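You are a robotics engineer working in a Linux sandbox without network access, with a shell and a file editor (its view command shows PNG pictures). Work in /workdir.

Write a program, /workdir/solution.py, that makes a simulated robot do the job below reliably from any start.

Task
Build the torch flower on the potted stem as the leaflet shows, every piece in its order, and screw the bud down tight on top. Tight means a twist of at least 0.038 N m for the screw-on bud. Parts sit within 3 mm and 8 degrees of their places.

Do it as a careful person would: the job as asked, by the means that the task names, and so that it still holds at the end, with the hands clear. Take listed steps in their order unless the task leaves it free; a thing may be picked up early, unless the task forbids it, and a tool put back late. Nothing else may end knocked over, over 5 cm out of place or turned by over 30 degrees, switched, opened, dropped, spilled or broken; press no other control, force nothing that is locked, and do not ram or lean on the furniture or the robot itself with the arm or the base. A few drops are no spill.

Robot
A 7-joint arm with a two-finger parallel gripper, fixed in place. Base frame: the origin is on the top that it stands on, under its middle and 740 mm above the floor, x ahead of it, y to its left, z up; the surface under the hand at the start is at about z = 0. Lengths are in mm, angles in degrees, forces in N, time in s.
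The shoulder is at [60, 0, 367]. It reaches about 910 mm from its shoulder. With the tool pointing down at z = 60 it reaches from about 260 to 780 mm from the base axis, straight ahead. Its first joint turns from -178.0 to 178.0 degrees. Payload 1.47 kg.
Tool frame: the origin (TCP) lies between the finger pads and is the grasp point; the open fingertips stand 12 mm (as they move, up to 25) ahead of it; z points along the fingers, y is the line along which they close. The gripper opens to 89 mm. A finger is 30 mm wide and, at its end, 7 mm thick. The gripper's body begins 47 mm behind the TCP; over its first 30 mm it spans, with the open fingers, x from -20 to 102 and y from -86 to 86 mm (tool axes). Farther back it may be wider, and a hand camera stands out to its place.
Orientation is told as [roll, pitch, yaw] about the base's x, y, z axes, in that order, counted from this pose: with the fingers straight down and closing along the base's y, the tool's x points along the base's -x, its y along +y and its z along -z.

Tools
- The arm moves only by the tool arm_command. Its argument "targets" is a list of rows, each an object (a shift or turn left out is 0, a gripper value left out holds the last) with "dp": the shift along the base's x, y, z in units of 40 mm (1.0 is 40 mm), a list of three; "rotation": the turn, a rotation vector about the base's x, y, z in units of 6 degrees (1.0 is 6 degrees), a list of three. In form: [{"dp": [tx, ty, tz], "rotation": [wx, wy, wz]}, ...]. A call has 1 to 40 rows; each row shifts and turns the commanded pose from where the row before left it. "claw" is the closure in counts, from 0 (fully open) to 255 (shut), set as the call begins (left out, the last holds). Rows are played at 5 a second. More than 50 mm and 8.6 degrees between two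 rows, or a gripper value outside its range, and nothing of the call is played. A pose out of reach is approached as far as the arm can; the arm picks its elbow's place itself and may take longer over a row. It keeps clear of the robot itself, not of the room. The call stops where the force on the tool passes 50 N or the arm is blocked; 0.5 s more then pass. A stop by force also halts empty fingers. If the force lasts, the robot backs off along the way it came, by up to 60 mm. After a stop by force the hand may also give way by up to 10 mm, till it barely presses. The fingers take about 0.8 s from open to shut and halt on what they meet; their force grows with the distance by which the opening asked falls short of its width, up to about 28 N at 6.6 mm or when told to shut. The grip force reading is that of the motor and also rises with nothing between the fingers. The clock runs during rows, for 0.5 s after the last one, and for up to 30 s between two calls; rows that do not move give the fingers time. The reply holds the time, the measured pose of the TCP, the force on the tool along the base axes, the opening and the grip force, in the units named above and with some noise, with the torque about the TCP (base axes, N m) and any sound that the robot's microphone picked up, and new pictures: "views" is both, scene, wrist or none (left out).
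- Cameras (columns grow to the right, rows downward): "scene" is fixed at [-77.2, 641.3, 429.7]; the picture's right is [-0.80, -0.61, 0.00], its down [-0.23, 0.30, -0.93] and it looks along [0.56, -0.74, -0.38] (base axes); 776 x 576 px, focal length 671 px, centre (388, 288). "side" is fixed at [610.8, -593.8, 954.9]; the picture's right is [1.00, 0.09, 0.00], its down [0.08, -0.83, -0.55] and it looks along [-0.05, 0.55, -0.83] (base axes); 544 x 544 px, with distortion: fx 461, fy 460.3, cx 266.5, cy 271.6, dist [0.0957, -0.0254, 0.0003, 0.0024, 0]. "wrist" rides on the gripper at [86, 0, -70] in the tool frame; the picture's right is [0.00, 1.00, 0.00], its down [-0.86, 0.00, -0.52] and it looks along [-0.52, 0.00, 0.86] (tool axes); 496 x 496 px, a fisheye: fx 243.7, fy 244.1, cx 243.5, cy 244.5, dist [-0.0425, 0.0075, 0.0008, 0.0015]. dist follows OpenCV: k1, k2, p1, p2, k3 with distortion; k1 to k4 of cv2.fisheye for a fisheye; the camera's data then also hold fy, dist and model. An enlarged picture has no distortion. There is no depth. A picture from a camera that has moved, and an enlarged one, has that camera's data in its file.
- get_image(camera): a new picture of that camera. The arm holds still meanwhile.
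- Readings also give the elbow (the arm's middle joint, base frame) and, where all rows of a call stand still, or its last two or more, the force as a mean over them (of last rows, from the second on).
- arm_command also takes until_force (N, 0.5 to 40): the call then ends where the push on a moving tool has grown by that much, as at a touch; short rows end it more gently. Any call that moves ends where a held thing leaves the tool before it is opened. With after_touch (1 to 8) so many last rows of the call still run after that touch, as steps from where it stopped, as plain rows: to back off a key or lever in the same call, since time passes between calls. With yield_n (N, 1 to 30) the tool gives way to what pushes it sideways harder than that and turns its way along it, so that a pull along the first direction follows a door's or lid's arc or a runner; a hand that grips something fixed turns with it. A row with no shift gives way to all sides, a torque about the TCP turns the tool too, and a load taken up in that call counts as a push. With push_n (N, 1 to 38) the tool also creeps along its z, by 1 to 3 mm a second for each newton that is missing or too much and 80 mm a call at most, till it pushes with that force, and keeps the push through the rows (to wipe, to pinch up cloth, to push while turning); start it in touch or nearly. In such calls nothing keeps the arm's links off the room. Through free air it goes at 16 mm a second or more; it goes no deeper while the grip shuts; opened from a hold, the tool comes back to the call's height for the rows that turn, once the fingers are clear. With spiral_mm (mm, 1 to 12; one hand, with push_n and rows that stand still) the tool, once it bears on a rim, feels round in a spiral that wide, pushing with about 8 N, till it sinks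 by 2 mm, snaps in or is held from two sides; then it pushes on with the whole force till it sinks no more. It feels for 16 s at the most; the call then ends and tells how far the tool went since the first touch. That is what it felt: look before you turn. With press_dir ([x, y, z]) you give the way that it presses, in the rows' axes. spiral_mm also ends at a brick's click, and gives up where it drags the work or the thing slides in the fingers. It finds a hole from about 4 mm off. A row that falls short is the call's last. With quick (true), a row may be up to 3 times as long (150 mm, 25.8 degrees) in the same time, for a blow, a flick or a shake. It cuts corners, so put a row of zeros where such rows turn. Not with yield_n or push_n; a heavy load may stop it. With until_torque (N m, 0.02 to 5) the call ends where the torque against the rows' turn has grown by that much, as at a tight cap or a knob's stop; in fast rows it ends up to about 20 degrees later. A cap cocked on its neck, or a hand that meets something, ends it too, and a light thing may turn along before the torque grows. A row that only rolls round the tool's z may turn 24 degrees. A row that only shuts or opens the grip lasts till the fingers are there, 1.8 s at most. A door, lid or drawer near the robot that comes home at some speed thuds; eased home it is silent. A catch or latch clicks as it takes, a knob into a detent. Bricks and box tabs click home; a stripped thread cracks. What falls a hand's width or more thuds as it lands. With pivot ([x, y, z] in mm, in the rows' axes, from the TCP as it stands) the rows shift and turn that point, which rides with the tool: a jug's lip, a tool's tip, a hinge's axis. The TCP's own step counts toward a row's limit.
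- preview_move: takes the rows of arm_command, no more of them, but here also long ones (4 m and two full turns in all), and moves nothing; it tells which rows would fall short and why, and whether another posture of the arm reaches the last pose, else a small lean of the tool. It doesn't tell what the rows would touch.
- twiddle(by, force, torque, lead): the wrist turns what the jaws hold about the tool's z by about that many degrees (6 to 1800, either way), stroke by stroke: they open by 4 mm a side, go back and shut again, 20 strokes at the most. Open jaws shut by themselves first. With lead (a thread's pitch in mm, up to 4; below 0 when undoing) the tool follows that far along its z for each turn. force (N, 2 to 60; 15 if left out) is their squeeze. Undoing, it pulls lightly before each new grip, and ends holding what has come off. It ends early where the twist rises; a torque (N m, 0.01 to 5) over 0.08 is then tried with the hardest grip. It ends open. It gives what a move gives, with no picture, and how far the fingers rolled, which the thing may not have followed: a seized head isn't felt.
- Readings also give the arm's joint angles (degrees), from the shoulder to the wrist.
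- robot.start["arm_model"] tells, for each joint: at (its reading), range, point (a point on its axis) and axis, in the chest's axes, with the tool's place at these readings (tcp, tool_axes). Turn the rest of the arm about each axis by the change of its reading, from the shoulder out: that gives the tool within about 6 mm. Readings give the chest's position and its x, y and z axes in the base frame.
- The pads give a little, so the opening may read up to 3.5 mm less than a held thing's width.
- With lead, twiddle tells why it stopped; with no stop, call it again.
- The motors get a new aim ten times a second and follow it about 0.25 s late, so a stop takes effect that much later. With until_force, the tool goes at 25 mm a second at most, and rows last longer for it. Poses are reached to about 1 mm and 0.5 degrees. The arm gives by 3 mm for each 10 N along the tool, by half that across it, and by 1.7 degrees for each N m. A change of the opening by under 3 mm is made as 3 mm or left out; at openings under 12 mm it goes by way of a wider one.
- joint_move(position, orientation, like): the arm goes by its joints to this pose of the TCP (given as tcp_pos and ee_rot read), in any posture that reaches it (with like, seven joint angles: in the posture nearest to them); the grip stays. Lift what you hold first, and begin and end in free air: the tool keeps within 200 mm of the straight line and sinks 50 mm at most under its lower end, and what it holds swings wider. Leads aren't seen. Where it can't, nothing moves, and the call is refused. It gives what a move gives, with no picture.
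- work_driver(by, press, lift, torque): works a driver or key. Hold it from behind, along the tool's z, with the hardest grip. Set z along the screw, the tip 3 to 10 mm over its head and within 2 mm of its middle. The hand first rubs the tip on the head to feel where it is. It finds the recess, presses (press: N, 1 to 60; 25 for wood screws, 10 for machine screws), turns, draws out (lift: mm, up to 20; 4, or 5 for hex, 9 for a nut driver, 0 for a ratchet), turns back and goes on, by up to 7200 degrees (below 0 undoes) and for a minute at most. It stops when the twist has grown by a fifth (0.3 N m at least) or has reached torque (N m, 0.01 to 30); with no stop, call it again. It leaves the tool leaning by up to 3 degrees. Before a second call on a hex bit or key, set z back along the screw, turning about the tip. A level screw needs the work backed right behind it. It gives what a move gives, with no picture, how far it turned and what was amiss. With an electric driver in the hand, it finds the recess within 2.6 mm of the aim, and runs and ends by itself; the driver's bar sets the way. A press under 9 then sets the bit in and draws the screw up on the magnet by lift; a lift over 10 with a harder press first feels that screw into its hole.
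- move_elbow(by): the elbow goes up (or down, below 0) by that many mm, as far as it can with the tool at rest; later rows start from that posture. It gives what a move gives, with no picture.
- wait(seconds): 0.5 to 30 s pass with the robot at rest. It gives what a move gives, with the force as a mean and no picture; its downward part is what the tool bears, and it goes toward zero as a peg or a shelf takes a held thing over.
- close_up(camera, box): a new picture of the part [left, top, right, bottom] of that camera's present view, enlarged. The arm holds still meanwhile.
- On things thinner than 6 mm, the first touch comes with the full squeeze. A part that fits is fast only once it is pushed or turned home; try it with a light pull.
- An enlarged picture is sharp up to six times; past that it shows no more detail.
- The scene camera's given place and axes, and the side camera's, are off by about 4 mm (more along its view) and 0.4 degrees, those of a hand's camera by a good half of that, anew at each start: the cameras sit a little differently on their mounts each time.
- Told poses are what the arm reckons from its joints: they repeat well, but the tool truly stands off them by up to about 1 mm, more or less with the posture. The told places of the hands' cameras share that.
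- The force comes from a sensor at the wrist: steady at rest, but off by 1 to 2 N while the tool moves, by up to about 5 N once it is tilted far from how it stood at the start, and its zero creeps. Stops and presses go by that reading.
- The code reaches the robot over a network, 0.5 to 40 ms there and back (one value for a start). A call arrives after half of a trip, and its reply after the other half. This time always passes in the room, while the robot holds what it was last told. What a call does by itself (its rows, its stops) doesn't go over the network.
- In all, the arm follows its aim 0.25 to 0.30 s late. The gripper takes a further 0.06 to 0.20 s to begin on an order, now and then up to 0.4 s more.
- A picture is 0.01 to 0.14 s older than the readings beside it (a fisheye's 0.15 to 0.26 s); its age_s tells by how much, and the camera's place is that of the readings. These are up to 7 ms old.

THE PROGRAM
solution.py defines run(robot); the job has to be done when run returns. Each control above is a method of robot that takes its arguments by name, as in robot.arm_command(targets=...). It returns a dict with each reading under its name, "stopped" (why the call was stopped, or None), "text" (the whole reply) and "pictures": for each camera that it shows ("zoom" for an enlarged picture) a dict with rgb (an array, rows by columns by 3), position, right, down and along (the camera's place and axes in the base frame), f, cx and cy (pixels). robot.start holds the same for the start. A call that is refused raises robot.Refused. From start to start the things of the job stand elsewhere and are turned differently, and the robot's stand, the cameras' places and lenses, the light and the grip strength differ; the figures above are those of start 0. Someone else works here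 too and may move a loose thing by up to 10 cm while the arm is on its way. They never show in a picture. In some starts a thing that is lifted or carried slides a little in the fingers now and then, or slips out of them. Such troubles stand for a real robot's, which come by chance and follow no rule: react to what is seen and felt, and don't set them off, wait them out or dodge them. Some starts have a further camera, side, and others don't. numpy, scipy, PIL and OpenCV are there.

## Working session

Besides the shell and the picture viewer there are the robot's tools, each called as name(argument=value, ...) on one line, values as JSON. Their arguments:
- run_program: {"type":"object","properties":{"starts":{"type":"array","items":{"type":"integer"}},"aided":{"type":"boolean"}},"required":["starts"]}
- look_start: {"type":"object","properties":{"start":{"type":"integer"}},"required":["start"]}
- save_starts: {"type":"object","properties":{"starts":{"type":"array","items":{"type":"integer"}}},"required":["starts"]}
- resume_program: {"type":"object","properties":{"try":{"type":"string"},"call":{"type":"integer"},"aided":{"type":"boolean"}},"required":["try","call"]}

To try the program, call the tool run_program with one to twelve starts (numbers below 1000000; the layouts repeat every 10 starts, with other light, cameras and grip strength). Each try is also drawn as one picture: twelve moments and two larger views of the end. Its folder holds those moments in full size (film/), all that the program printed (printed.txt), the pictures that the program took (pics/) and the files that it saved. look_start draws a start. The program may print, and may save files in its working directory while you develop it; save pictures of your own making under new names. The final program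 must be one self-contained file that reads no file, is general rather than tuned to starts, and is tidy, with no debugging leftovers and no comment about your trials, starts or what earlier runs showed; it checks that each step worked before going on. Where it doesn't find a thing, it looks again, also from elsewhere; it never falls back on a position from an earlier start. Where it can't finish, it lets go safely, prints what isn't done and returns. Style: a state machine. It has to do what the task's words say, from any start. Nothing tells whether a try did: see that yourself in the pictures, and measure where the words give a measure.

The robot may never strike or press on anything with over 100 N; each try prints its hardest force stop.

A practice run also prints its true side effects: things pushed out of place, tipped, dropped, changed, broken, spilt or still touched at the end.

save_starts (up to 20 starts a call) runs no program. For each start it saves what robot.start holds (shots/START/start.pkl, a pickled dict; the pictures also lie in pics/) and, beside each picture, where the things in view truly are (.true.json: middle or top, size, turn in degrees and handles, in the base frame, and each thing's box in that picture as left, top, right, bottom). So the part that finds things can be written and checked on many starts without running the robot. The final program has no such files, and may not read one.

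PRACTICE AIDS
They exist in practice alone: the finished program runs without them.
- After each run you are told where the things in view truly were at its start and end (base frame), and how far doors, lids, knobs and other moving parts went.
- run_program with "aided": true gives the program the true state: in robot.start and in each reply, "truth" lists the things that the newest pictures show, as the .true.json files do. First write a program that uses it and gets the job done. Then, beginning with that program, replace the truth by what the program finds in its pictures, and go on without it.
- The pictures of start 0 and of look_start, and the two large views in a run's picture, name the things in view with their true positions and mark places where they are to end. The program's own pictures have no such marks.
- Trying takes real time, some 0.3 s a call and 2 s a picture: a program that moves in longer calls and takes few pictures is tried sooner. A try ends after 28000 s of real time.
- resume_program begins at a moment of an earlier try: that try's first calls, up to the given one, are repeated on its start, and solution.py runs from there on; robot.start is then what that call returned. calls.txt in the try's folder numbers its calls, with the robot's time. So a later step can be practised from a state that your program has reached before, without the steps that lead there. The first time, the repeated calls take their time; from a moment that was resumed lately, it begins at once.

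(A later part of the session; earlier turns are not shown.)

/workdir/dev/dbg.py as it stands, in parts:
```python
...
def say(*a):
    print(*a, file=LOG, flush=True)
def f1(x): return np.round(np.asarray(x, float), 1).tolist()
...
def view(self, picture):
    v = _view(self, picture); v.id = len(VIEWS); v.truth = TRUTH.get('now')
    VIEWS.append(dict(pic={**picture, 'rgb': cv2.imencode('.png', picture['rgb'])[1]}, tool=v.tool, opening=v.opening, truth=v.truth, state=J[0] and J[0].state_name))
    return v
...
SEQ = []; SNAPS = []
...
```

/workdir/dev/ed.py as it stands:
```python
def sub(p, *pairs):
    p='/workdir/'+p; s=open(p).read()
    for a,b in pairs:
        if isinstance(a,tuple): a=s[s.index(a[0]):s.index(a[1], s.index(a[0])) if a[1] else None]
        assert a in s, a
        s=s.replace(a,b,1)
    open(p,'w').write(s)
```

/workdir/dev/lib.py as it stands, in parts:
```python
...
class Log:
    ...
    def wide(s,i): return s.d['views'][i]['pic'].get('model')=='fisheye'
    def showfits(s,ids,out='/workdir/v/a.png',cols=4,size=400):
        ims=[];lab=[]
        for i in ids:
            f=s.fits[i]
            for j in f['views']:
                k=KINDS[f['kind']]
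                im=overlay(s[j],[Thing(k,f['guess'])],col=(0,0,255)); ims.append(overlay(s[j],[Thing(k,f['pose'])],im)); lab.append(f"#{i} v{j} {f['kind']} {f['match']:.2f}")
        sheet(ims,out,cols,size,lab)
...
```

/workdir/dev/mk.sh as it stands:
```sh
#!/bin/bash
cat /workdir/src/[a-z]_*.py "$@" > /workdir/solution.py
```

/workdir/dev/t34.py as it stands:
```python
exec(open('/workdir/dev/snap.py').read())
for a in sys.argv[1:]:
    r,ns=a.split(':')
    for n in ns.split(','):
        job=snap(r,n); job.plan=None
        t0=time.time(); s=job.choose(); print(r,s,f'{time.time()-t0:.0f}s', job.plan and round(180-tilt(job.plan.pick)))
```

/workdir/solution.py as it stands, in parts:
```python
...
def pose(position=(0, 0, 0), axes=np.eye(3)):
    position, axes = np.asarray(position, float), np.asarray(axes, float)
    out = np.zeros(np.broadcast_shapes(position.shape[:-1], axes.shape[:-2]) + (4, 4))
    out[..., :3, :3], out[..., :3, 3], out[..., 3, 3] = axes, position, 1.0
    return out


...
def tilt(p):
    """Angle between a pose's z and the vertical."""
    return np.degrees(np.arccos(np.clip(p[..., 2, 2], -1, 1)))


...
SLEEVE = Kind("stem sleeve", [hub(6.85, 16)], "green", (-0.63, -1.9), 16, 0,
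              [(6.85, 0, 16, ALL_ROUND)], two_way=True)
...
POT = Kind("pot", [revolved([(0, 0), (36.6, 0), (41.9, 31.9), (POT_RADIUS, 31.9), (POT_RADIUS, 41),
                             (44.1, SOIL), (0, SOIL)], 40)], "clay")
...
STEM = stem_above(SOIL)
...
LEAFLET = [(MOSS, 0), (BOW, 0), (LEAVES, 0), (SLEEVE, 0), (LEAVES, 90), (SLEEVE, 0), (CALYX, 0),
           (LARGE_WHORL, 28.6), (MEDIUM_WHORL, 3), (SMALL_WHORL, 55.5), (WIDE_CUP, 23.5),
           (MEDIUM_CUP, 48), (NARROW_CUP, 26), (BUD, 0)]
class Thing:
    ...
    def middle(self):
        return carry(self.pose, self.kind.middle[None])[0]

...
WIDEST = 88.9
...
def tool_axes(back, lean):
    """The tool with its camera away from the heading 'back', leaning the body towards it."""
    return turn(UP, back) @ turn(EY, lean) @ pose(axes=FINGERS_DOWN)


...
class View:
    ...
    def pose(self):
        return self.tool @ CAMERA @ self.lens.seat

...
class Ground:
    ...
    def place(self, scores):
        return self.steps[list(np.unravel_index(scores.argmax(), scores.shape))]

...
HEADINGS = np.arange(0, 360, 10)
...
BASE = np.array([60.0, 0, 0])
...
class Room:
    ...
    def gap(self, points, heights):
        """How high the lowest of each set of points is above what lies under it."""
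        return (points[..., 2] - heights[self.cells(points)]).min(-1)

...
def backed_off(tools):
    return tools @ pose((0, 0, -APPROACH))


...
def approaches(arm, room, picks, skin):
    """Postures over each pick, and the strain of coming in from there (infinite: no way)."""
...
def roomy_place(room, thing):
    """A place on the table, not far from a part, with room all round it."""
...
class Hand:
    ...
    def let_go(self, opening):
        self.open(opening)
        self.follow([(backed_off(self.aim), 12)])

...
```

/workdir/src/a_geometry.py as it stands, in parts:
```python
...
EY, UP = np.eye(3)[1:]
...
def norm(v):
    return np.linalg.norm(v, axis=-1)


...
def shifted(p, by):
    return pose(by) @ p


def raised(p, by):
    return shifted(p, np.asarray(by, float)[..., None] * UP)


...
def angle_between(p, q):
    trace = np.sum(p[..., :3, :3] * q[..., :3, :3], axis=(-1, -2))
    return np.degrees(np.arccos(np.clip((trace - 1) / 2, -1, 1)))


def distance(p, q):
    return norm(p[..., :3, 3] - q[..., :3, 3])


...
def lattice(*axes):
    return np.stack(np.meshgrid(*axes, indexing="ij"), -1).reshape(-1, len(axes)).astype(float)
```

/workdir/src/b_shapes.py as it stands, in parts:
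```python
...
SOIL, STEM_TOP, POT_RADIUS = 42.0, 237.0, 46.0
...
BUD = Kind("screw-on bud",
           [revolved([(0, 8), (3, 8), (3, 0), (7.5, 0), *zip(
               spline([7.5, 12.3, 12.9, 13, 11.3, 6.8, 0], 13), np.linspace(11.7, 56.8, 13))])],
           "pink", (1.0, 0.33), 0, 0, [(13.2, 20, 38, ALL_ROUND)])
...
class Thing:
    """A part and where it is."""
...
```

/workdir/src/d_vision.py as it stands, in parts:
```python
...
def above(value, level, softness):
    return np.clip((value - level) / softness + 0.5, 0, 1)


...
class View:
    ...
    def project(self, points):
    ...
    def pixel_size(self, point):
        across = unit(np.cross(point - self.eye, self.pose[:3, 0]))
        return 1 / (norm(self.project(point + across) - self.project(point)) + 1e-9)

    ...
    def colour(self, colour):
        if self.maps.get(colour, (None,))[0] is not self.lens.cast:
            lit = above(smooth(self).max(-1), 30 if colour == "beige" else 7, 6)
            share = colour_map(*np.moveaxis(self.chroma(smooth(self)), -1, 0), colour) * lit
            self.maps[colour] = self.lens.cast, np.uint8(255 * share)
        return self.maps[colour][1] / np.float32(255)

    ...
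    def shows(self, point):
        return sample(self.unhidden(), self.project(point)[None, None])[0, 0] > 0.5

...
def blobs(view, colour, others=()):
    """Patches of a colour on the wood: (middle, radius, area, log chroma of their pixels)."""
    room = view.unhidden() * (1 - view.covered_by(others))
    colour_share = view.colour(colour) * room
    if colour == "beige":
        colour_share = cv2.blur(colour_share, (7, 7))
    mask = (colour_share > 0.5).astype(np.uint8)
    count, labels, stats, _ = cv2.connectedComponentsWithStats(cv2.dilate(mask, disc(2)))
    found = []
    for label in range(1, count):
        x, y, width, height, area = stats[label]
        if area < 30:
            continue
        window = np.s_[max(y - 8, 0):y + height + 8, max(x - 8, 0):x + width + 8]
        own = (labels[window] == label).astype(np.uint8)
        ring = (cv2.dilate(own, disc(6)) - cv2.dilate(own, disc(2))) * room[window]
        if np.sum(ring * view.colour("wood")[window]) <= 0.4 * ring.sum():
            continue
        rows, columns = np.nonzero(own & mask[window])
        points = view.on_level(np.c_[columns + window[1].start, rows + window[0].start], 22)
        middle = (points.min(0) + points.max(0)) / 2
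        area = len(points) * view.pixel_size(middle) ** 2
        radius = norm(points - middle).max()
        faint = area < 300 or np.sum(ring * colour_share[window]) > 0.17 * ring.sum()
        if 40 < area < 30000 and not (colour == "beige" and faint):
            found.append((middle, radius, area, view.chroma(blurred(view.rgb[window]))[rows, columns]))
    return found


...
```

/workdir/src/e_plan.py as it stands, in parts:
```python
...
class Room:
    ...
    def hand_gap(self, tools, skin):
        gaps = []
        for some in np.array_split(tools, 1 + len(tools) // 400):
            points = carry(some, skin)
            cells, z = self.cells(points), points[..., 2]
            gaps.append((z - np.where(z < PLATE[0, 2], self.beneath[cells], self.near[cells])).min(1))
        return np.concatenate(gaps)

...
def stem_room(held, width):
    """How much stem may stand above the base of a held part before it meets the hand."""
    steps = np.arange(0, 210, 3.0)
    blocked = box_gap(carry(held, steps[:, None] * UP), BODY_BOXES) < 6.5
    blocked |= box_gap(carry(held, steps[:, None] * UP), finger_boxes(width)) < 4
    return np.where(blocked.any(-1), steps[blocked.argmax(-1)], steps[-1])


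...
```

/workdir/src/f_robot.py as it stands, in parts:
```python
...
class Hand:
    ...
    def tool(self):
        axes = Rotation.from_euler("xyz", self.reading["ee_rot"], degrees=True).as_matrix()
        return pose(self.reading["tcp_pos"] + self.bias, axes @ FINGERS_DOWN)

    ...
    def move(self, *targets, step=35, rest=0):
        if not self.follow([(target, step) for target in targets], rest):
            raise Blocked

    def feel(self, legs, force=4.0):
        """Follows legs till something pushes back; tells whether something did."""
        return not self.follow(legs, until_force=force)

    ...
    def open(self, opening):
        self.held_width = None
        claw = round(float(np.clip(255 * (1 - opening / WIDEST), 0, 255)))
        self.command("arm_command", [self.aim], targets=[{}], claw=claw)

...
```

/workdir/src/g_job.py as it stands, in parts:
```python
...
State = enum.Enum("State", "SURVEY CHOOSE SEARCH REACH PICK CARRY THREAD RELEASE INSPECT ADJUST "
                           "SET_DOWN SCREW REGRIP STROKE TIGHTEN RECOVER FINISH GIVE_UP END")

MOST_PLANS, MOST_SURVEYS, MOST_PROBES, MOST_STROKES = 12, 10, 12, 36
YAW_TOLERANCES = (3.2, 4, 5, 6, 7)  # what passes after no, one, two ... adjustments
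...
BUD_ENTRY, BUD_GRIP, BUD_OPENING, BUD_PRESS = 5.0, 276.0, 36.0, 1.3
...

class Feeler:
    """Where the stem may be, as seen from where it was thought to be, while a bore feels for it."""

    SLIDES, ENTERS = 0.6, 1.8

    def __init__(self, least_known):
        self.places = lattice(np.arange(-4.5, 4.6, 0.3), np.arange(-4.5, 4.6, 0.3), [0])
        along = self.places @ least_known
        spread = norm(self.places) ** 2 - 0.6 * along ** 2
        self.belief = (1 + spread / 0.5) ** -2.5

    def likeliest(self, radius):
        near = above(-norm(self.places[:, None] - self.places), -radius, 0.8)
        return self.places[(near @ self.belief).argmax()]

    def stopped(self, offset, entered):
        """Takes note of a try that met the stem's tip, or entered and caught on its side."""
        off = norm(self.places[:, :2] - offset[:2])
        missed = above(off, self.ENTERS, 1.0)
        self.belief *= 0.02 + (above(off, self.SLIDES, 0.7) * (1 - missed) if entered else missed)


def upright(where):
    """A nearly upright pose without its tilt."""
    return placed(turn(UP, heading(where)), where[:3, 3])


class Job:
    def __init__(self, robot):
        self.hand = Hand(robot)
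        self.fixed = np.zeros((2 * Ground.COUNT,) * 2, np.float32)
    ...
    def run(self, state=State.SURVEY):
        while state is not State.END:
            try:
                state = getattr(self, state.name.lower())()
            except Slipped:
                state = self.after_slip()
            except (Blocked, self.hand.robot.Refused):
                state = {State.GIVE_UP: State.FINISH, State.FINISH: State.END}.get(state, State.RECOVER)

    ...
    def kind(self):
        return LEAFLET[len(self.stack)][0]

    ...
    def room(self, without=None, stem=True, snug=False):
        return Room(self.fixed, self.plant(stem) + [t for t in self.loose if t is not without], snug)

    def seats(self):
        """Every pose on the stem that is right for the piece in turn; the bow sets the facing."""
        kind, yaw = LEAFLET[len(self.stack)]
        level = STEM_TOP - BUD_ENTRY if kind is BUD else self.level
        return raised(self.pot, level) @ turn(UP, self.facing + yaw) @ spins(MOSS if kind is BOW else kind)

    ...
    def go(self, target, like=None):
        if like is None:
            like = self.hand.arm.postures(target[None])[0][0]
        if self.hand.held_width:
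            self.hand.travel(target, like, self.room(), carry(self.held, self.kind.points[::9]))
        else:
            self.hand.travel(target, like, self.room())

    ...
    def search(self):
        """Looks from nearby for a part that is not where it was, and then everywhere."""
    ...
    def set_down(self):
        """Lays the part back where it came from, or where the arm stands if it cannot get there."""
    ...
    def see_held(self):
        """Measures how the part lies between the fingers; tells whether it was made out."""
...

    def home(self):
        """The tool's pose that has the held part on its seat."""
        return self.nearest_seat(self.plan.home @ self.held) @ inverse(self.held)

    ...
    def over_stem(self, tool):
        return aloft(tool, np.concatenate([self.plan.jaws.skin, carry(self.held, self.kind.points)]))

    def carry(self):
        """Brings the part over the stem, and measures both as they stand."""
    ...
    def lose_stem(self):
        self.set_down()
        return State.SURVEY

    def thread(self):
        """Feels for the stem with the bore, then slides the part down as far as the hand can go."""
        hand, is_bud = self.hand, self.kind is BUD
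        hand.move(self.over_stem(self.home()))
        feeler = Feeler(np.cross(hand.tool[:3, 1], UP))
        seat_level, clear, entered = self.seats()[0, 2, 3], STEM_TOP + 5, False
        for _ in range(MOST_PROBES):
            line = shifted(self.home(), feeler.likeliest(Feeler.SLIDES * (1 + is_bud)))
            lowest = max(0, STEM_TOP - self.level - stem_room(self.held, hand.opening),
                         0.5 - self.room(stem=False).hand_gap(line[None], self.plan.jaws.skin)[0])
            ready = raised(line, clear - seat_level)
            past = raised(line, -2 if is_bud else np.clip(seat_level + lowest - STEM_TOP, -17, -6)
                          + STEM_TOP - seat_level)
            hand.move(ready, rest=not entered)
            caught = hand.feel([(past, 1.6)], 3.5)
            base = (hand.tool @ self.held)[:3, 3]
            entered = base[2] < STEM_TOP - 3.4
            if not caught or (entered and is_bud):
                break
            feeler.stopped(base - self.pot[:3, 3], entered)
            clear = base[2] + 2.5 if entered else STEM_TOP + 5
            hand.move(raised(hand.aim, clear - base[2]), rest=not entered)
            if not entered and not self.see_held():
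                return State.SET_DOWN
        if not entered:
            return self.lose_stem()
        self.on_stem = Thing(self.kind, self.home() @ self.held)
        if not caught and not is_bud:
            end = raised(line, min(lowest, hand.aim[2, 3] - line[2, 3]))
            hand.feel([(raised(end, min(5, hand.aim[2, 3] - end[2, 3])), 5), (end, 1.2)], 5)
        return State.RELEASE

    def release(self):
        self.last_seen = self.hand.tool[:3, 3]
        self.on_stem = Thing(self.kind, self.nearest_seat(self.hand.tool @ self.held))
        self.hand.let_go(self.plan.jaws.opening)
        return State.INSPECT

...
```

```bash
cd /workdir && cat > /tmp/e.py <<'E'
exec(open('dev/ed.py').read())
s=open('src/g_job.py').read()
a=s.index('class Feeler:'); b=s.index('def upright(where):')
s=s[:a]+'''class Feeler:
    """Where the stem's tip may be, from where it was thought to be, while a bore feels for it.

    The tip is chamfered, so a near miss stops lower than a wide one.  Below it is a shoulder.
    """

    CHAMFER, SLOPE, PASSES = 1.2, 1.2, 0.4

    def __init__(self, least_known, play):
        steps = np.arange(-4.5, 4.6, 0.25)
        self.play, self.places = play, lattice(steps, steps, [0])
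        self.heights = np.arange(-2.5, 2.6, 0.25)[:, None]
        spread = norm(self.places) ** 2 - 0.6 * (self.places @ least_known) ** 2
        self.belief = (1 + spread / 0.5) ** -2.5 * (1 + self.heights ** 2) ** -2

    def likeliest(self):
        near = np.exp(-(norm(self.places[:, None] - self.places) / 0.7) ** 2)
        return self.places[(near @ self.belief.sum(0)).argmax()]

    def stopped(self, offset, entered):
        """Takes note of a try that met the stem's tip, or entered and caught on the shoulder."""
        off = norm(self.places[:, :2] - offset[:2])
        missed = above(off, self.play + 0.4, 1.0)
        depth = self.SLOPE * np.maximum(self.play + self.CHAMFER - off, 0)
        noise = 0.45 + 0.4 * depth
        on_tip = missed * np.exp(-((offset[2] + depth - self.heights) / noise) ** 2) * 0.45 / noise
        self.belief *= 0.01 + ((1 - missed) * above(off, self.PASSES, 0.6) if entered else on_tip)


'''+s[b:]
a=s.index('    def thread(self):'); b=s.index('    def release(self):')
s=s[:a]+'''    def thread(self):
        """Feels for the stem with the bore, then slides the part down as far as the hand can go."""
        hand, is_bud = self.hand, self.kind is BUD
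        hand.move(self.over_stem(self.home()), rest=1)
        feeler = Feeler(np.cross(hand.tool[:3, 1], UP), 0.25 if is_bud else 0.6)
        tip, seat_level = self.pot[:3, 3] + STEM_TOP * UP, self.seats()[0, 2, 3]
        clear, entered = STEM_TOP + 5, False
        for _ in range(MOST_PROBES):
            slack = ((hand.aim - hand.tool) @ self.held)[:3, 3] * (1, 1, 0)
            line = shifted(self.home(), feeler.likeliest() + slack)
            lowest = max(0, STEM_TOP - self.level - stem_room(self.held, hand.opening),
                         0.5 - self.room(stem=False).hand_gap(line[None], self.plan.jaws.skin)[0])
            if is_bud and lowest > 0:
                return State.SET_DOWN
            depth = BUD_ENTRY + 2 if is_bud else np.clip(STEM_TOP - seat_level - lowest, 6, 17)
            hand.move(raised(line, clear - seat_level), rest=not entered)
            caught = hand.feel([(raised(line, STEM_TOP - depth - seat_level), 1.6)], 3.5)
            base = (hand.tool @ self.held)[:3, 3]
            entered = base[2] < STEM_TOP - 3.4
            if not caught or (entered and is_bud):
                break
            feeler.stopped(base - tip, entered)
            clear = base[2] + 2.5 if entered else STEM_TOP + 5
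            hand.move(raised(hand.aim, clear - base[2]), rest=not entered)
            if not entered and not self.still_held():
                return State.SET_DOWN
        if not entered:
            return self.lose_stem()
        self.on_stem = Thing(self.kind, self.home() @ self.held)
        if not caught and not is_bud:
            end = raised(line, min(lowest, hand.aim[2, 3] - line[2, 3]))
            hand.feel([(raised(end, min(5, hand.aim[2, 3] - end[2, 3])), 5), (end, 1.2)], 5)
        return State.RELEASE

'''+s[b:]
s=s.replace('''    def home(self):
''','''    def still_held(self):
        """Looks at the held part again, and takes note of it only if it has plainly moved."""
        before, seen = self.held, self.see_held()
        if distance(before, self.held) < 1 and angle_between(before, self.held) < 2.5:
            self.held = before
        return seen

    def home(self):
''')
s=s.replace("MOST_STROKES = 12, 10, 12, 36","MOST_STROKES = 12, 10, 16, 36")
open('src/g_job.py','w').write(s)
E
python /tmp/e.py; grep -n "self.level" src/g_job.py | head -20; bash dev/mk.sh dev/dbg.py; cat dev/snap.py; timeout 550 python dev/t34.py 035_start84:13 035_start85:13 035_start88:13 035_start91:13 034_start81:13 034_start82:13 033_start80:13 033_start86:13 2>&1 | cut -c1-200; ls runs | tail -14
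```

```text
104:        level = STEM_TOP - BUD_ENTRY if kind is BUD else self.level
362:        top = stem_above(max(self.level + 2, 210))
385:            lowest = max(0, STEM_TOP - self.level - stem_room(self.held, hand.opening),
446:            return State.FINISH if self.tight and found.pose[2, 3] < self.level + 3 else State.SCREW
exec(open('/workdir/dev/lib.py').read())
import os; os.chdir('/tmp'); exec(open('/workdir/dev/dbg.py').read()); LOG=sys.stdout; T0=time.time()
class R: n=0
def snap(run,n,state='choose',k=0):
    d=sorted(glob.glob(f'/workdir/runs/{run}*'))[-1]
    S=[s for s in pickle.load(open(d+'/snaps.pkl','rb')) if s[1]==state and s[2]==int(n)]
    job=J[0]=thaw(S[k][3],R()); job.hand.robot=Spy.__new__(Spy); job.hand.robot.n=0
    return job
def hmap(room,thing,r=70):
    c=Room.cells(thing.middle); im=room.near[c[0]-r:c[0]+r,c[1]-r:c[1]+r]
    im=cv2.applyColorMap(np.uint8(np.clip(np.sqrt(im)*16,0,255)),cv2.COLORMAP_JET)
    x,y=Room.cells(thing.points); im[x-c[0]+r,y-c[1]+r]=(255,255,255)
    return cv2.resize(im,None,fx=4,fy=4,interpolation=0)[::-1,::-1,::-1]
def refix(job,run):
    L=Log(run); V=[]
    for i in range(1,L.n):
        if L.d['views'][i]['state']!='survey': break
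        V.append(L[i])
    g=Ground([v for v in V if v.fisheye is not None]); job.state_name='survey'
    job.fixed=Room.fixtures(g.furniture(),g.boards([v for v in V if v.fisheye is None][:-6]),job.plant()+job.loose)
CHOOSE 13 screw-on bud real 1s
  plan cost 8.4 lean 70 wtilt 16 contact 5.4 drop 0 brush 0.0 width 26.4 pick [251.5, 290.4, 37.6]
035_start84 State.REACH 4s 16
CHOOSE 13 screw-on bud real 5s
  plan cost 6.7 lean 105 wtilt 11 contact 12.0 drop 0 brush 0.0 width 26.4 pick [281.6, 511.4, 33.9]
035_start85 State.REACH 1s 11
CHOOSE 13 screw-on bud real 7s
  plan cost 5.1 lean 90 wtilt 9 contact 16.3 drop 0 brush 0.0 width 26.4 pick [269.1, 407.8, 33.3]
035_start88 State.REACH 1s 9
CHOOSE 13 screw-on bud real 8s
  plan cost 6.4 lean 105 wtilt 14 contact 17.1 drop 0 brush 0.0 width 26.4 pick [471.6, 136.9, 34.8]
035_start91 State.REACH 1s 14
CHOOSE 13 screw-on bud real 9s
  plan cost 5.2 lean 90 wtilt 16 contact 16.3 drop 0 brush 0.0 width 26.4 pick [470.6, 130.5, 33.2]
034_start81 State.REACH 1s 16
CHOOSE 13 screw-on bud real 10s
  plan cost 8.2 lean 105 wtilt 17 contact 6.7 drop 0 brush 0.0 width 26.4 pick [221.3, 357.6, 36.9]
034_start82 State.REACH 1s 17
Traceback (most recent call last):
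  File "/workdir/dev/t34.py", line 5, in <module>
    job=snap(r,n); job.plan=None
  File "<string>", line 5, in snap
IndexError: list index out of range
031_start78
032_start0
033_start86
033_start87
033_start89
034_start80
034_start81
034_start82
034_start83
035_start84
035_start85
035_start88
035_start91
036_start91
```

```bash
cd /workdir && cat > dev/x_flip.py <<'E'

# fault injection: every part is dropped upside down once, and has to be taken for the stem again
ORDER = globals().get('ORDER', [2, 6, 7, 8, 9, 10, 11, 12]); FLIPPED = set()
def _plant(self, stem=True):
    return [] if self.pot is None else [Thing(POT, self.pot)] + [Thing(STEM, self.pot)] * stem
def _missing(self):
    kinds = [k for k, _ in LEAFLET]
    for t in self.loose: kinds.remove(t.kind)
    return sorted(kinds, key=lambda k: -k.extent)
Job.plant, Job.missing = _plant, _missing
def _next(job):
    n = ORDER.pop(0) if ORDER else 14
    job.stack = [Thing(SLEEVE, pose((0, 0, 45)))] * n; job.tried = []; job.plans_made = job.surveys = 0; job.last_seen = None
    return State.CHOOSE if n < 14 else State.END
_survey = Job.survey
def _s(self):
    r = _survey(self)
    return _next(self) if not self.stack and r is State.CHOOSE else r
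Job.survey = _s
def _fail(self, fault):
    say('  FAILED', fault); SEQ.append((len(self.stack), 'FAILED'))
    if self.hand.held_width: self.set_down()
    return _next(self)
Job.fail = _fail
def _carry(self):
    n, hand = len(self.stack), self.hand
    if n in FLIPPED:
        say('  TAKEN AGAIN', self.see_held()); SEQ.append((n, 'OK')); self.set_down(); self.search(); return _next(self)
    FLIPPED.add(n); room = self.room(); place = self.plan.thing.middle
    if norm(place[:2] - BASE[:2]) < 330: place = roomy_place(room, self.plan.thing)
    tools = tool_axes(HEADINGS[:, None], np.arange(-90, 91, 15)).reshape(-1, 4, 4)
    tools = tools[tilt(tools @ self.held) > min(150, tilt(tools @ self.held).max() - 16)]
    tools = shifted(tools, place - carry(tools @ self.held, self.kind.middle[None])[:, 0])
    pts = np.concatenate([self.plan.jaws.skin, carry(self.held, self.kind.points)])
    tools = raised(tools, 6 - room.gap(carry(tools, pts), room.near))
    joints, strain = approaches(hand.arm, room, tools, self.plan.jaws.skin)
    i = (strain + tools[:, 2, 3] / 20 - tilt(tools @ self.held) / 15).argmin()
    say('  FLIP', strain[i], f1(tools[i, :3, 3]), tilt(tools[i] @ self.held))
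    self.go(backed_off(tools[i]), joints[i]); hand.move(tools[i]); hand.let_go(WIDEST); hand.move(raised(hand.aim, 30)); self.tried = []; SEQ.append((n, 'FLIP'))
    self.last_seen = place
    return State.SEARCH
Job.carry = _carry
E
cat > /tmp/e.py <<'E'
exec(open('dev/ed.py').read())
sub('src/g_job.py',("except (Blocked, self.hand.robot.Refused):","except (Blocked, ValueError, self.hand.robot.Refused):"))
E
python /tmp/e.py; bash dev/mk.sh dev/dbg.py dev/x_flip.py; python -c "import ast;ast.parse(open('solution.py').read())"
```

```text
(no output)
```

run_program(starts=[84,87], aided=true)

```text
start 84: the program ran to its end; ended at 910 s after 835 calls; force stops 0; side effects: none; picture: runs/037_start84/film.png
truly, at the start (base frame, mm): weighted stem pot middle [393.0, 348.0, 118.0], turned 89.0 degrees; moss disc middle [46.0, 238.0, 23.0], turned 0.0 degrees; ribbon bow middle [209.0, 182.0, 15.0], turned 61.0 degrees; leaf pair middle [129.0, 497.0, 11.0], turned -147.0 degrees; stem sleeve middle [256.0, 472.0, 8.0], turned 85.0 degrees; leaf pair middle [-30.0, 438.0, 11.0], turned 108.0 degrees; stem sleeve middle [210.0, 316.0, 26.0], turned -58.0 degrees; calyx middle [128.0, 308.0, 24.0], turned 0.0 degrees; large whorl middle [726.0, 418.0, 26.0], turned 0.0 degrees; medium whorl middle [536.0, 424.0, 26.0], turned 91.0 degrees; small whorl middle [735.0, 285.0, 29.0], turned 0.0 degrees; wide petal cup middle [642.0, 319.0, 35.0], turned -179.0 degrees; medium petal cup middle [582.0, 240.0, 35.0], turned 25.0 degrees; narrow petal cup middle [670.0, 166.0, 17.0], turned 175.0 degrees; screw-on bud middle [253.0, 284.0, 13.0], turned 51.0 degrees; greenery board middle [105.0, 338.0, 13.0], turned 0.0 degrees
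truly, at the end (base frame, mm): weighted stem pot middle [393.0, 348.0, 118.0], turned 89.0 degrees; moss disc middle [46.0, 238.0, 23.0], turned 0.0 degrees; ribbon bow middle [209.0, 182.0, 15.0], turned 61.0 degrees; leaf pair middle [130.0, 499.0, 11.0], turned -143.0 degrees; stem sleeve middle [256.0, 472.0, 8.0], turned 85.0 degrees; leaf pair middle [-30.0, 438.0, 11.0], turned 108.0 degrees; stem sleeve middle [210.0, 316.0, 26.0], turned -58.0 degrees; calyx middle [331.0, 145.0, 6.0], turned 79.0 degrees; large whorl middle [727.0, 470.0, 43.0], turned -90.0 degrees; medium whorl middle [584.0, 372.0, 26.0], turned 57.0 degrees; small whorl middle [723.0, 341.0, 29.0], turned -168.0 degrees; wide petal cup middle [637.0, 348.0, 36.0], turned 16.0 degrees; medium petal cup middle [570.0, 261.0, 35.0], turned -79.0 degrees; narrow petal cup middle [678.0, 166.0, 17.0], turned 172.0 degrees; screw-on bud middle [254.0, 287.0, 12.0], turned 58.0 degrees; whorl board middle [655.0, 335.0, 13.0], turned 0.0 degrees
0:survey; 2:choose reach pick recover set_down search choose reach pick OK set_down search; 6:choose reach pick FLIP search choose reach pick OK set_down search; 7:choose reach pick FLIP search choose search survey choose search survey choose search survey choose reach pick OK set_down search; 8:choose reach pick FLIP search choose reach pick OK set_down search; 9:choose reach pick FLIP search choose reach pick OK set_down search; 10:choose reach pick FLIP search choose reach pick OK set_down search; 11:choose reach pick FLIP search choose reach pick OK set_down search; 12:choose reach pick FLIP search choose reach pick OK set_down search

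start 87: the program ran to its end; ended at 1290 s after 1273 calls; force stops 0; side effects: none; picture: runs/037_start87/film.png
truly, at the start (base frame, mm): weighted stem pot middle [502.0, -104.0, 118.0], turned -128.0 degrees; moss disc middle [191.0, 83.0, 23.0], turned -29.0 degrees; ribbon bow middle [332.0, 288.0, 10.0], turned -29.0 degrees; leaf pair middle [309.0, 252.0, 26.0], turned -29.0 degrees; stem sleeve middle [198.0, 175.0, 26.0], turned -3.0 degrees; leaf pair middle [277.0, 195.0, 26.0], turned -29.0 degrees; stem sleeve middle [180.0, 206.0, 8.0], turned 131.0 degrees; calyx middle [339.0, -5.0, 24.0], turned 128.0 degrees; large whorl middle [804.0, -223.0, 26.0], turned -44.0 degrees; medium whorl middle [706.0, -123.0, 26.0], turned -44.0 degrees; small whorl middle [697.0, -378.0, 29.0], turned 32.0 degrees; wide petal cup middle [597.0, -166.0, 35.0], turned -40.0 degrees; medium petal cup middle [534.0, -262.0, 35.0], turned 171.0 degrees; narrow petal cup middle [593.0, -406.0, 17.0], turned -44.0 degrees; screw-on bud middle [455.0, 99.0, 12.0], turned -146.0 degrees; greenery board middle [292.0, 141.0, 13.0], turned -29.0 degrees
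truly, at the end (base frame, mm): weighted stem pot middle [502.0, -104.0, 118.0], turned -128.0 degrees; moss disc middle [191.0, 83.0, 23.0], turned -29.0 degrees; ribbon bow middle [332.0, 288.0, 10.0], turned -29.0 degrees; leaf pair middle [309.0, 252.0, 26.0], turned -29.0 degrees; stem sleeve middle [198.0, 175.0, 26.0], turned -3.0 degrees; leaf pair middle [533.0, 208.0, 11.0], turned 154.0 degrees; stem sleeve middle [180.0, 206.0, 8.0], turned 131.0 degrees; calyx middle [317.0, -154.0, 6.0], turned -129.0 degrees; large whorl middle [842.0, -162.0, 50.0], turned -171.0 degrees; medium whorl middle [730.0, -178.0, 26.0], turned 132.0 degrees; small whorl middle [633.0, -421.0, 13.0], turned -175.0 degrees; wide petal cup middle [600.0, -185.0, 35.0], turned 122.0 degrees; medium petal cup middle [531.0, -248.0, 35.0], turned 61.0 degrees; narrow petal cup middle [582.0, -400.0, 17.0], turned 179.0 degrees; screw-on bud middle [455.0, 99.0, 12.0], turned -146.0 degrees; whorl board middle [695.0, -234.0, 13.0], turned -44.0 degrees
0:survey; 2:choose reach pick FLIP search choose reach pick OK set_down search; 6:choose reach pick FLIP search choose reach pick OK set_down search; 7:choose reach pick FLIP search choose search survey choose search survey choose search survey choose search survey choose search survey choose search survey choose search survey choose search survey choose search survey choose search survey choose search survey FAILED; 8:choose reach pick FLIP search choose reach pick OK set_down search; 9:choose reach pick FLIP search choose reach pick OK set_down search; 10:choose reach pick FLIP search choose reach pick OK set_down search; 11:choose reach pick FLIP search choose reach pick OK set_down search; 12:choose reach search choose reach pick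 FLIP search choose reach pick OK set_down search
```

```bash
cd /workdir && for s in 84 87; do echo == $s; grep -E "^(SEARCH|SURVEY|RECOVER)|FLIP|found|EXC|ASIDE|FAILED" runs/037_start$s/log.txt | awk '/^SEARCH/{p=1} p||/EXC/' | grep -v "^SEARCH" | cut -c1-130 | head -48; done
```

```text
== 84
  found leaf pair 0.98 [130.4, 496.5, 10.9] err[0.4, -0.5, -0.1] tilt 31.6/31  1.4s
  found leaf pair 0.98 [130.1, 497.8, 10.7] err[0.1, -1.2, -0.3] tilt 31.6/31  1.3s
  FLIP 0.002637926357603934 [361.0, 171.0, 98.8] 113.00843391861869
  found calyx 0.98 [330.3, 141.9, 4.7] err[-0.7, -3.1, -1.3] tilt 0.1/0 yawerr 1.0 1.0s
  found calyx 0.99 [329.8, 142.0, 4.4] err[-1.2, -3.0, -1.6] tilt 0.1/0 yawerr 1.2 0.9s
  FLIP 0.5327118836627752 [716.6, 386.6, 134.0] 113.57448934577322
  found large whorl NONE 0.2s
SURVEY 7 large whorl real 215s
  found large whorl NONE 0.6s
SURVEY 7 large whorl real 252s
   !REFUSED joint_move {'position': [-107.4, 376.9, 316.1], 'like': [113.9, -27.1, -0.0, 155.8, 0.1, 23.3, -0.1]} it found no way 
  found large whorl NONE 0.7s
SURVEY 7 large whorl real 295s
  found large whorl 0.94 [728.4, 474.8, 47.5] err[0.4, 2.8, 0.5] tilt 22.8/24  1.1s
  found large whorl NONE 0.2s
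  FLIP 0.43143208971236274 [510.5, 434.6, 98.8] 104.91033419984021
  found large whorl NONE 1.2s
  found medium whorl 1.00 [582.7, 370.8, 26.1] err[-1.3, -3.2, 0.1] tilt 0.1/0 yawerr 0.1 0.5s
  found large whorl NONE 1.2s
  found medium whorl 1.00 [582.7, 368.9, 26.0] err[-1.3, -3.1, -0.0] tilt 0.1/0 yawerr 0.8 0.4s
  FLIP 0.5658139779129715 [733.7, 258.4, 98.8] 104.61156873729998
   !REFUSED joint_move {'position': [733.7, 215.5, 354.5], 'like': [-1.5, 50.4, 0.0, 63.2, 75.7, 85.4, 66.8]} it found no way ther
  found large whorl 0.79 [727.8, 472.2, 44.0] err[0.8, 2.2, 1.0] tilt 19.6/20 yawerr -0.1 1.0s
  found small whorl 1.00 [725.5, 341.0, 28.7] err[0.5, -1.0, -0.3] tilt 0.2/0 yawerr 1.1 0.5s
  found small whorl 1.00 [723.6, 339.9, 28.8] err[0.6, -1.1, -0.2] tilt 0.2/0 yawerr 0.3 0.7s
  FLIP 0.4907095404891374 [647.6, 298.5, 129.5] 116.65471433498226
  found wide petal cup 0.99 [636.5, 351.5, 35.4] err[-0.5, -0.5, -0.6] tilt 31.3/32  0.9s
  found wide petal cup 0.99 [637.1, 347.3, 35.5] err[0.1, -0.7, -0.5] tilt 29.2/30  0.7s
  FLIP 0.3634160538522803 [586.4, 223.5, 98.8] 113.21024386878317
  found medium petal cup 0.96 [573.7, 256.8, 34.5] err[-0.3, -1.2, -0.5] tilt 0.1/0 yawerr 2.1 0.7s
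  found medium petal cup 0.96 [570.3, 259.9, 34.5] err[0.3, -1.1, -0.5] tilt 0.0/0 yawerr 1.6 0.6s
  FLIP 0.47405425829704295 [665.4, 141.6, 98.8] 120.57918923994232
  found narrow petal cup 0.89 [679.0, 165.0, 16.9] err[1.0, -1.0, -0.1] tilt 69.2/70  0.8s
  found narrow petal cup 0.66 [678.2, 164.0, 20.2] err[0.2, -2.0, 3.2] tilt 171.5/70  0.8s
== 87
  found leaf pair 0.95 [532.9, 206.6, 10.3] err[-0.1, -1.4, -0.7] tilt 57.3/57  1.1s
  found leaf pair 0.97 [308.9, 251.3, 25.2] err[-0.1, -0.7, -0.8] tilt 0.0/0 yawerr -0.3 1.1s
  FLIP 1.2939204445024037 [324.3, -222.4, 68.0] 118.17473937396225
   !REFUSED joint_move {'position': [332.2, -267.5, 324.5], 'like': [-61.3, 50.1, -0.0, 73.0, 31.7, 142.5, -153.9]} it found no wa
  found calyx 0.98 [316.2, -152.1, 4.6] err[1.2, 1.9, -1.4] tilt 0.1/0 yawerr 0.5 0.9s
  found calyx 0.97 [317.6, -151.3, 4.6] err[0.6, 2.7, -1.4] tilt 0.1/0 yawerr 1.3 0.8s
  FLIP 0.5481596949696681 [775.6, -234.7, 116.8] 113.82183932084999
   !REFUSED joint_move {'position': [738.1, -257.2, 354.7], 'like': [-35.0, 36.1, 0.0, 86.4, 90.0, 61.1, 60.8]} it found no way th
  found large whorl NONE 0.2s
SURVEY 7 large whorl real 209s
  found large whorl NONE 0.6s
SURVEY 7 large whorl real 247s
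   !REFUSED joint_move {'position': [-107.7, 375.8, 316.1], 'like': [114.0, -27.1, -0.0, 155.8, 0.0, 23.3, -0.0]} it found no way 
  found large whorl NONE 0.6s
SURVEY 7 large whorl real 289s
  found large whorl NONE 0.4s
SURVEY 7 large whorl real 328s
  found large whorl NONE 0.6s
SURVEY 7 large whorl real 368s
  found large whorl NONE 0.7s
SURVEY 7 large whorl real 410s
   !REFUSED joint_move {'position': [-107.7, 375.5, 316.1], 'like': [114.0, -27.1, -0.0, 155.8, 0.0, 23.3, -0.0]} it found no way 
  found large whorl NONE 0.8s
SURVEY 7 large whorl real 455s
  found large whorl NONE 0.5s
SURVEY 7 large whorl real 494s
  found large whorl NONE 0.5s
SURVEY 7 large whorl real 530s
  found large whorl NONE 0.5s
SURVEY 7 large whorl real 567s
   !REFUSED joint_move {'position': [-107.6, 375.3, 316.1], 'like': [114.0, -27.1, -0.0, 155.8, 0.0, 23.3, -0.0]} it found no way 
  found large whorl NONE 0.5s
SURVEY 7 large whorl real 607s
  FAILED the pot or a part was not found
  FLIP 0.5043180981921377 [692.7, -95.6, 98.8] 104.79011070162201
  found large whorl 0.99 [843.4, -162.1, 52.2] err[1.4, -0.1, 1.2] tilt 31.6/32  1.5s
  found medium whorl 1.00 [730.2, -179.4, 26.2] err[1.2, -2.4, 0.2] tilt 0.1/0 yawerr 0.6 0.4s
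  found medium whorl 1.00 [730.2, -180.6, 26.3] err[0.2, -2.6, 0.3] tilt 0.1/0 yawerr 0.8 0.7s
  FLIP 0.5456582019864699 [691.7, -354.5, 116.8] 104.69739158348087
  found small whorl 0.97 [637.0, -423.1, 12.6] err[-1.0, -0.1, -0.4] tilt 18.1/18 yawerr 1.3 0.7s
  found small whorl 0.99 [632.9, -421.2, 12.5] err[-1.1, -0.2, -0.5] tilt 13.1/13 yawerr 1.0 0.6s
  FLIP 0.3726985440893418 [600.0, -142.7, 98.8] 113.12111665615329
  found wide petal cup 0.97 [601.2, -186.9, 33.3] err[-0.8, 0.1, -1.7] tilt 0.1/0 yawerr 2.0 0.8s
  found wide petal cup 0.96 [599.3, -185.0, 33.1] err[-0.7, -0.0, -1.9] tilt 0.2/0 yawerr 1.6 0.7s
  FLIP 0.3958894560343616 [520.2, -276.4, 98.8] 112.62948912067475
  found medium petal cup 0.97 [531.9, -249.6, 34.0] err[-1.1, -0.6, -1.0] tilt 0.1/0 yawerr 1.3 0.8s
  found medium petal cup 0.96 [530.4, -248.1, 33.8] err[-0.6, -0.1, -1.2] tilt 0.1/0 yawerr 1.7 0.6s
  found narrow petal cup 0.88 [584.9, -403.6, 16.5] err[-2.1, 0.4, -0.5] tilt 0.1/0 yawerr 3.1 1.0s
```

```bash
cd /workdir && cat dev/lib.py; cat > dev/t52.py <<'E'
exec(open('/workdir/dev/lib.py').read())
ims=[]
for run,p in (('037_start84',(728,474,47)),('037_start87',(842,-162,50))):
    L=Log(run); p=np.array(p,float); k=0
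    first=next(i for i,v in enumerate(L.d['views']) if v['state']=='search' and any(u['name']=='large whorl' and u['centre'][2]>35 for u in v['truth'] or []))
    for i in range(first,first+60):
        if L.d['views'][i]['state'] not in('search','survey'): continue
        v=L[i]
        if v.shows(p) and k<6 and (v.fisheye is None or k<3):
            c=v.project(p); r=110/v.pixel_size(p); im=cv2.getRectSubPix(v.rgb,(int(2*r),int(2*r)),tuple(map(float,c))); im=cv2.resize(im,(300,300)); cv2.putText(im,f"{i} {L.d['views'][i]['state']} {'w' if v.fisheye is not None else 'z'}",(5,15),0,0.5,(255,255,0)); ims.append(im); k+=1
    ims+=[ims[0]*0]*(6-k)
cv2.imwrite('/workdir/v/a.png',np.vstack([np.hstack(ims[:6]),np.hstack(ims[6:])])[...,::-1])
E
python dev/t52.py
```

```text
import glob,pickle,sys,time,json
for f in sorted(glob.glob('/workdir/src/[a-z]_*.py')): exec(compile(open(f).read(),f,'exec'))
sys.path.insert(0,'/workdir/dev'); from sheet import sheet
np.set_printoptions(precision=2, suppress=True, linewidth=170)
def mkview(l,lens):
    p=l['pic']; told=pose(p['position'],squared_up([p['right'],p['down'],p['along']]))
    v=View(p,told@inverse(CAMERA),l['last']['grip_width'],lens); v.tag=l['tag']; return v
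def overlay(v,things,im=None,col=(0,255,255)):
    im=v.rgb.copy() if im is None else im
    for t in things:
        for p in outline(v,t.kind.mesh,t.pose,np.zeros(v.size[::-1],np.uint8))[1]: im[int(round(p[1])),int(round(p[0]))]=col; im[int(round(p[1]))+1,int(round(p[0]))]=col
    return im
KINDS={k.name:k for k in [MOSS,BOW,LEAVES,SLEEVE,CALYX,LARGE_WHORL,MEDIUM_WHORL,SMALL_WHORL,WIDE_CUP,MEDIUM_CUP,NARROW_CUP,BUD,POT,STEM]}
class Log:
    def __init__(s,name):
        d=glob.glob(f'/workdir/runs/{name}*')[-1]; s.d=pickle.load(open(d+'/log.pkl','rb')); s.lens=Lens(); s.lens.seat=s.d['seat']; s.lens.cast=s.d['cast']; s.c={}
        s.n=len(s.d['views']); s.fits=s.d['fits']
    def __getitem__(s,i):
        if i not in s.c:
            r=s.d['views'][i]; v=View({**r['pic'],'rgb':cv2.imdecode(r['pic']['rgb'],1)},r['tool'],r['opening'],s.lens); v.id=i; v.truth=r['truth']; v.state=r['state']; s.c[i]=v
        return s.c[i]
    def wide(s,i): return s.d['views'][i]['pic'].get('model')=='fisheye'
    def showfits(s,ids,out='/workdir/v/a.png',cols=4,size=400):
        ims=[];lab=[]
        for i in ids:
            f=s.fits[i]
            for j in f['views']:
                k=KINDS[f['kind']]
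                im=overlay(s[j],[Thing(k,f['guess'])],col=(0,0,255)); ims.append(overlay(s[j],[Thing(k,f['pose'])],im)); lab.append(f"#{i} v{j} {f['kind']} {f['match']:.2f}")
        sheet(ims,out,cols,size,lab)
EX=np.eye(3)[0]
```

View /workdir/v/a.png

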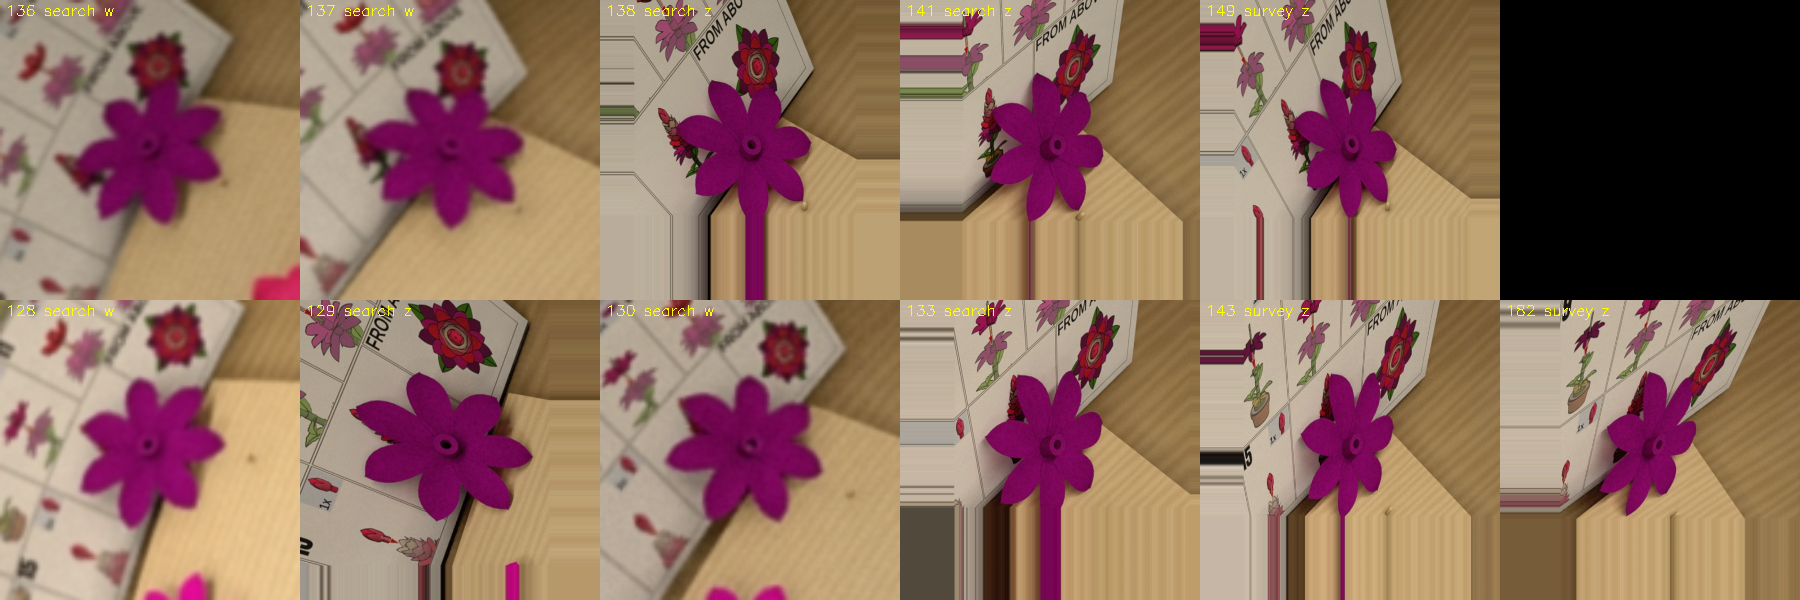

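```bash
cd /workdir && cat > /tmp/e.py <<'E'
exec(open('dev/ed.py').read())
sub('src/d_vision.py',
("""        if np.sum(ring * view.colour("wood")[window]) <= 0.4 * ring.sum():
            continue
""","""        on_wood = np.sum(ring * view.colour("wood")[window]) / (ring.sum() + 1)
        if on_wood < 0.1:
            continue
"""),
("""        if 40 < area < 30000 and not (colour == "beige" and faint):
""","""        least = 40 if on_wood > 0.4 else 1200 if colour in ("pink", "green") else math.inf
        if least < area < 30000 and not (colour == "beige" and faint):
"""))
sub('dev/x_flip.py',
("np.arange(-90, 91, 15)","np.arange(-105, 106, 15)"),
("min(150, tilt(tools @ self.held).max() - 16)","min(155, tilt(tools @ self.held).max() - 5)"),
("    if norm(place[:2] - BASE[:2]) < 330: place = roomy_place(room, self.plan.thing)\n","    place = roomy_place(room, self.plan.thing); globals()['SIGHT_LINE'] = 44\n"),
("    n = ORDER.pop(0) if ORDER else 14\n","    n = ORDER.pop(0) if ORDER else 14; globals()['SIGHT_LINE'] = 85\n"))
E
python /tmp/e.py; bash dev/mk.sh dev/dbg.py dev/x_flip.py
```

```text
(no output)
```

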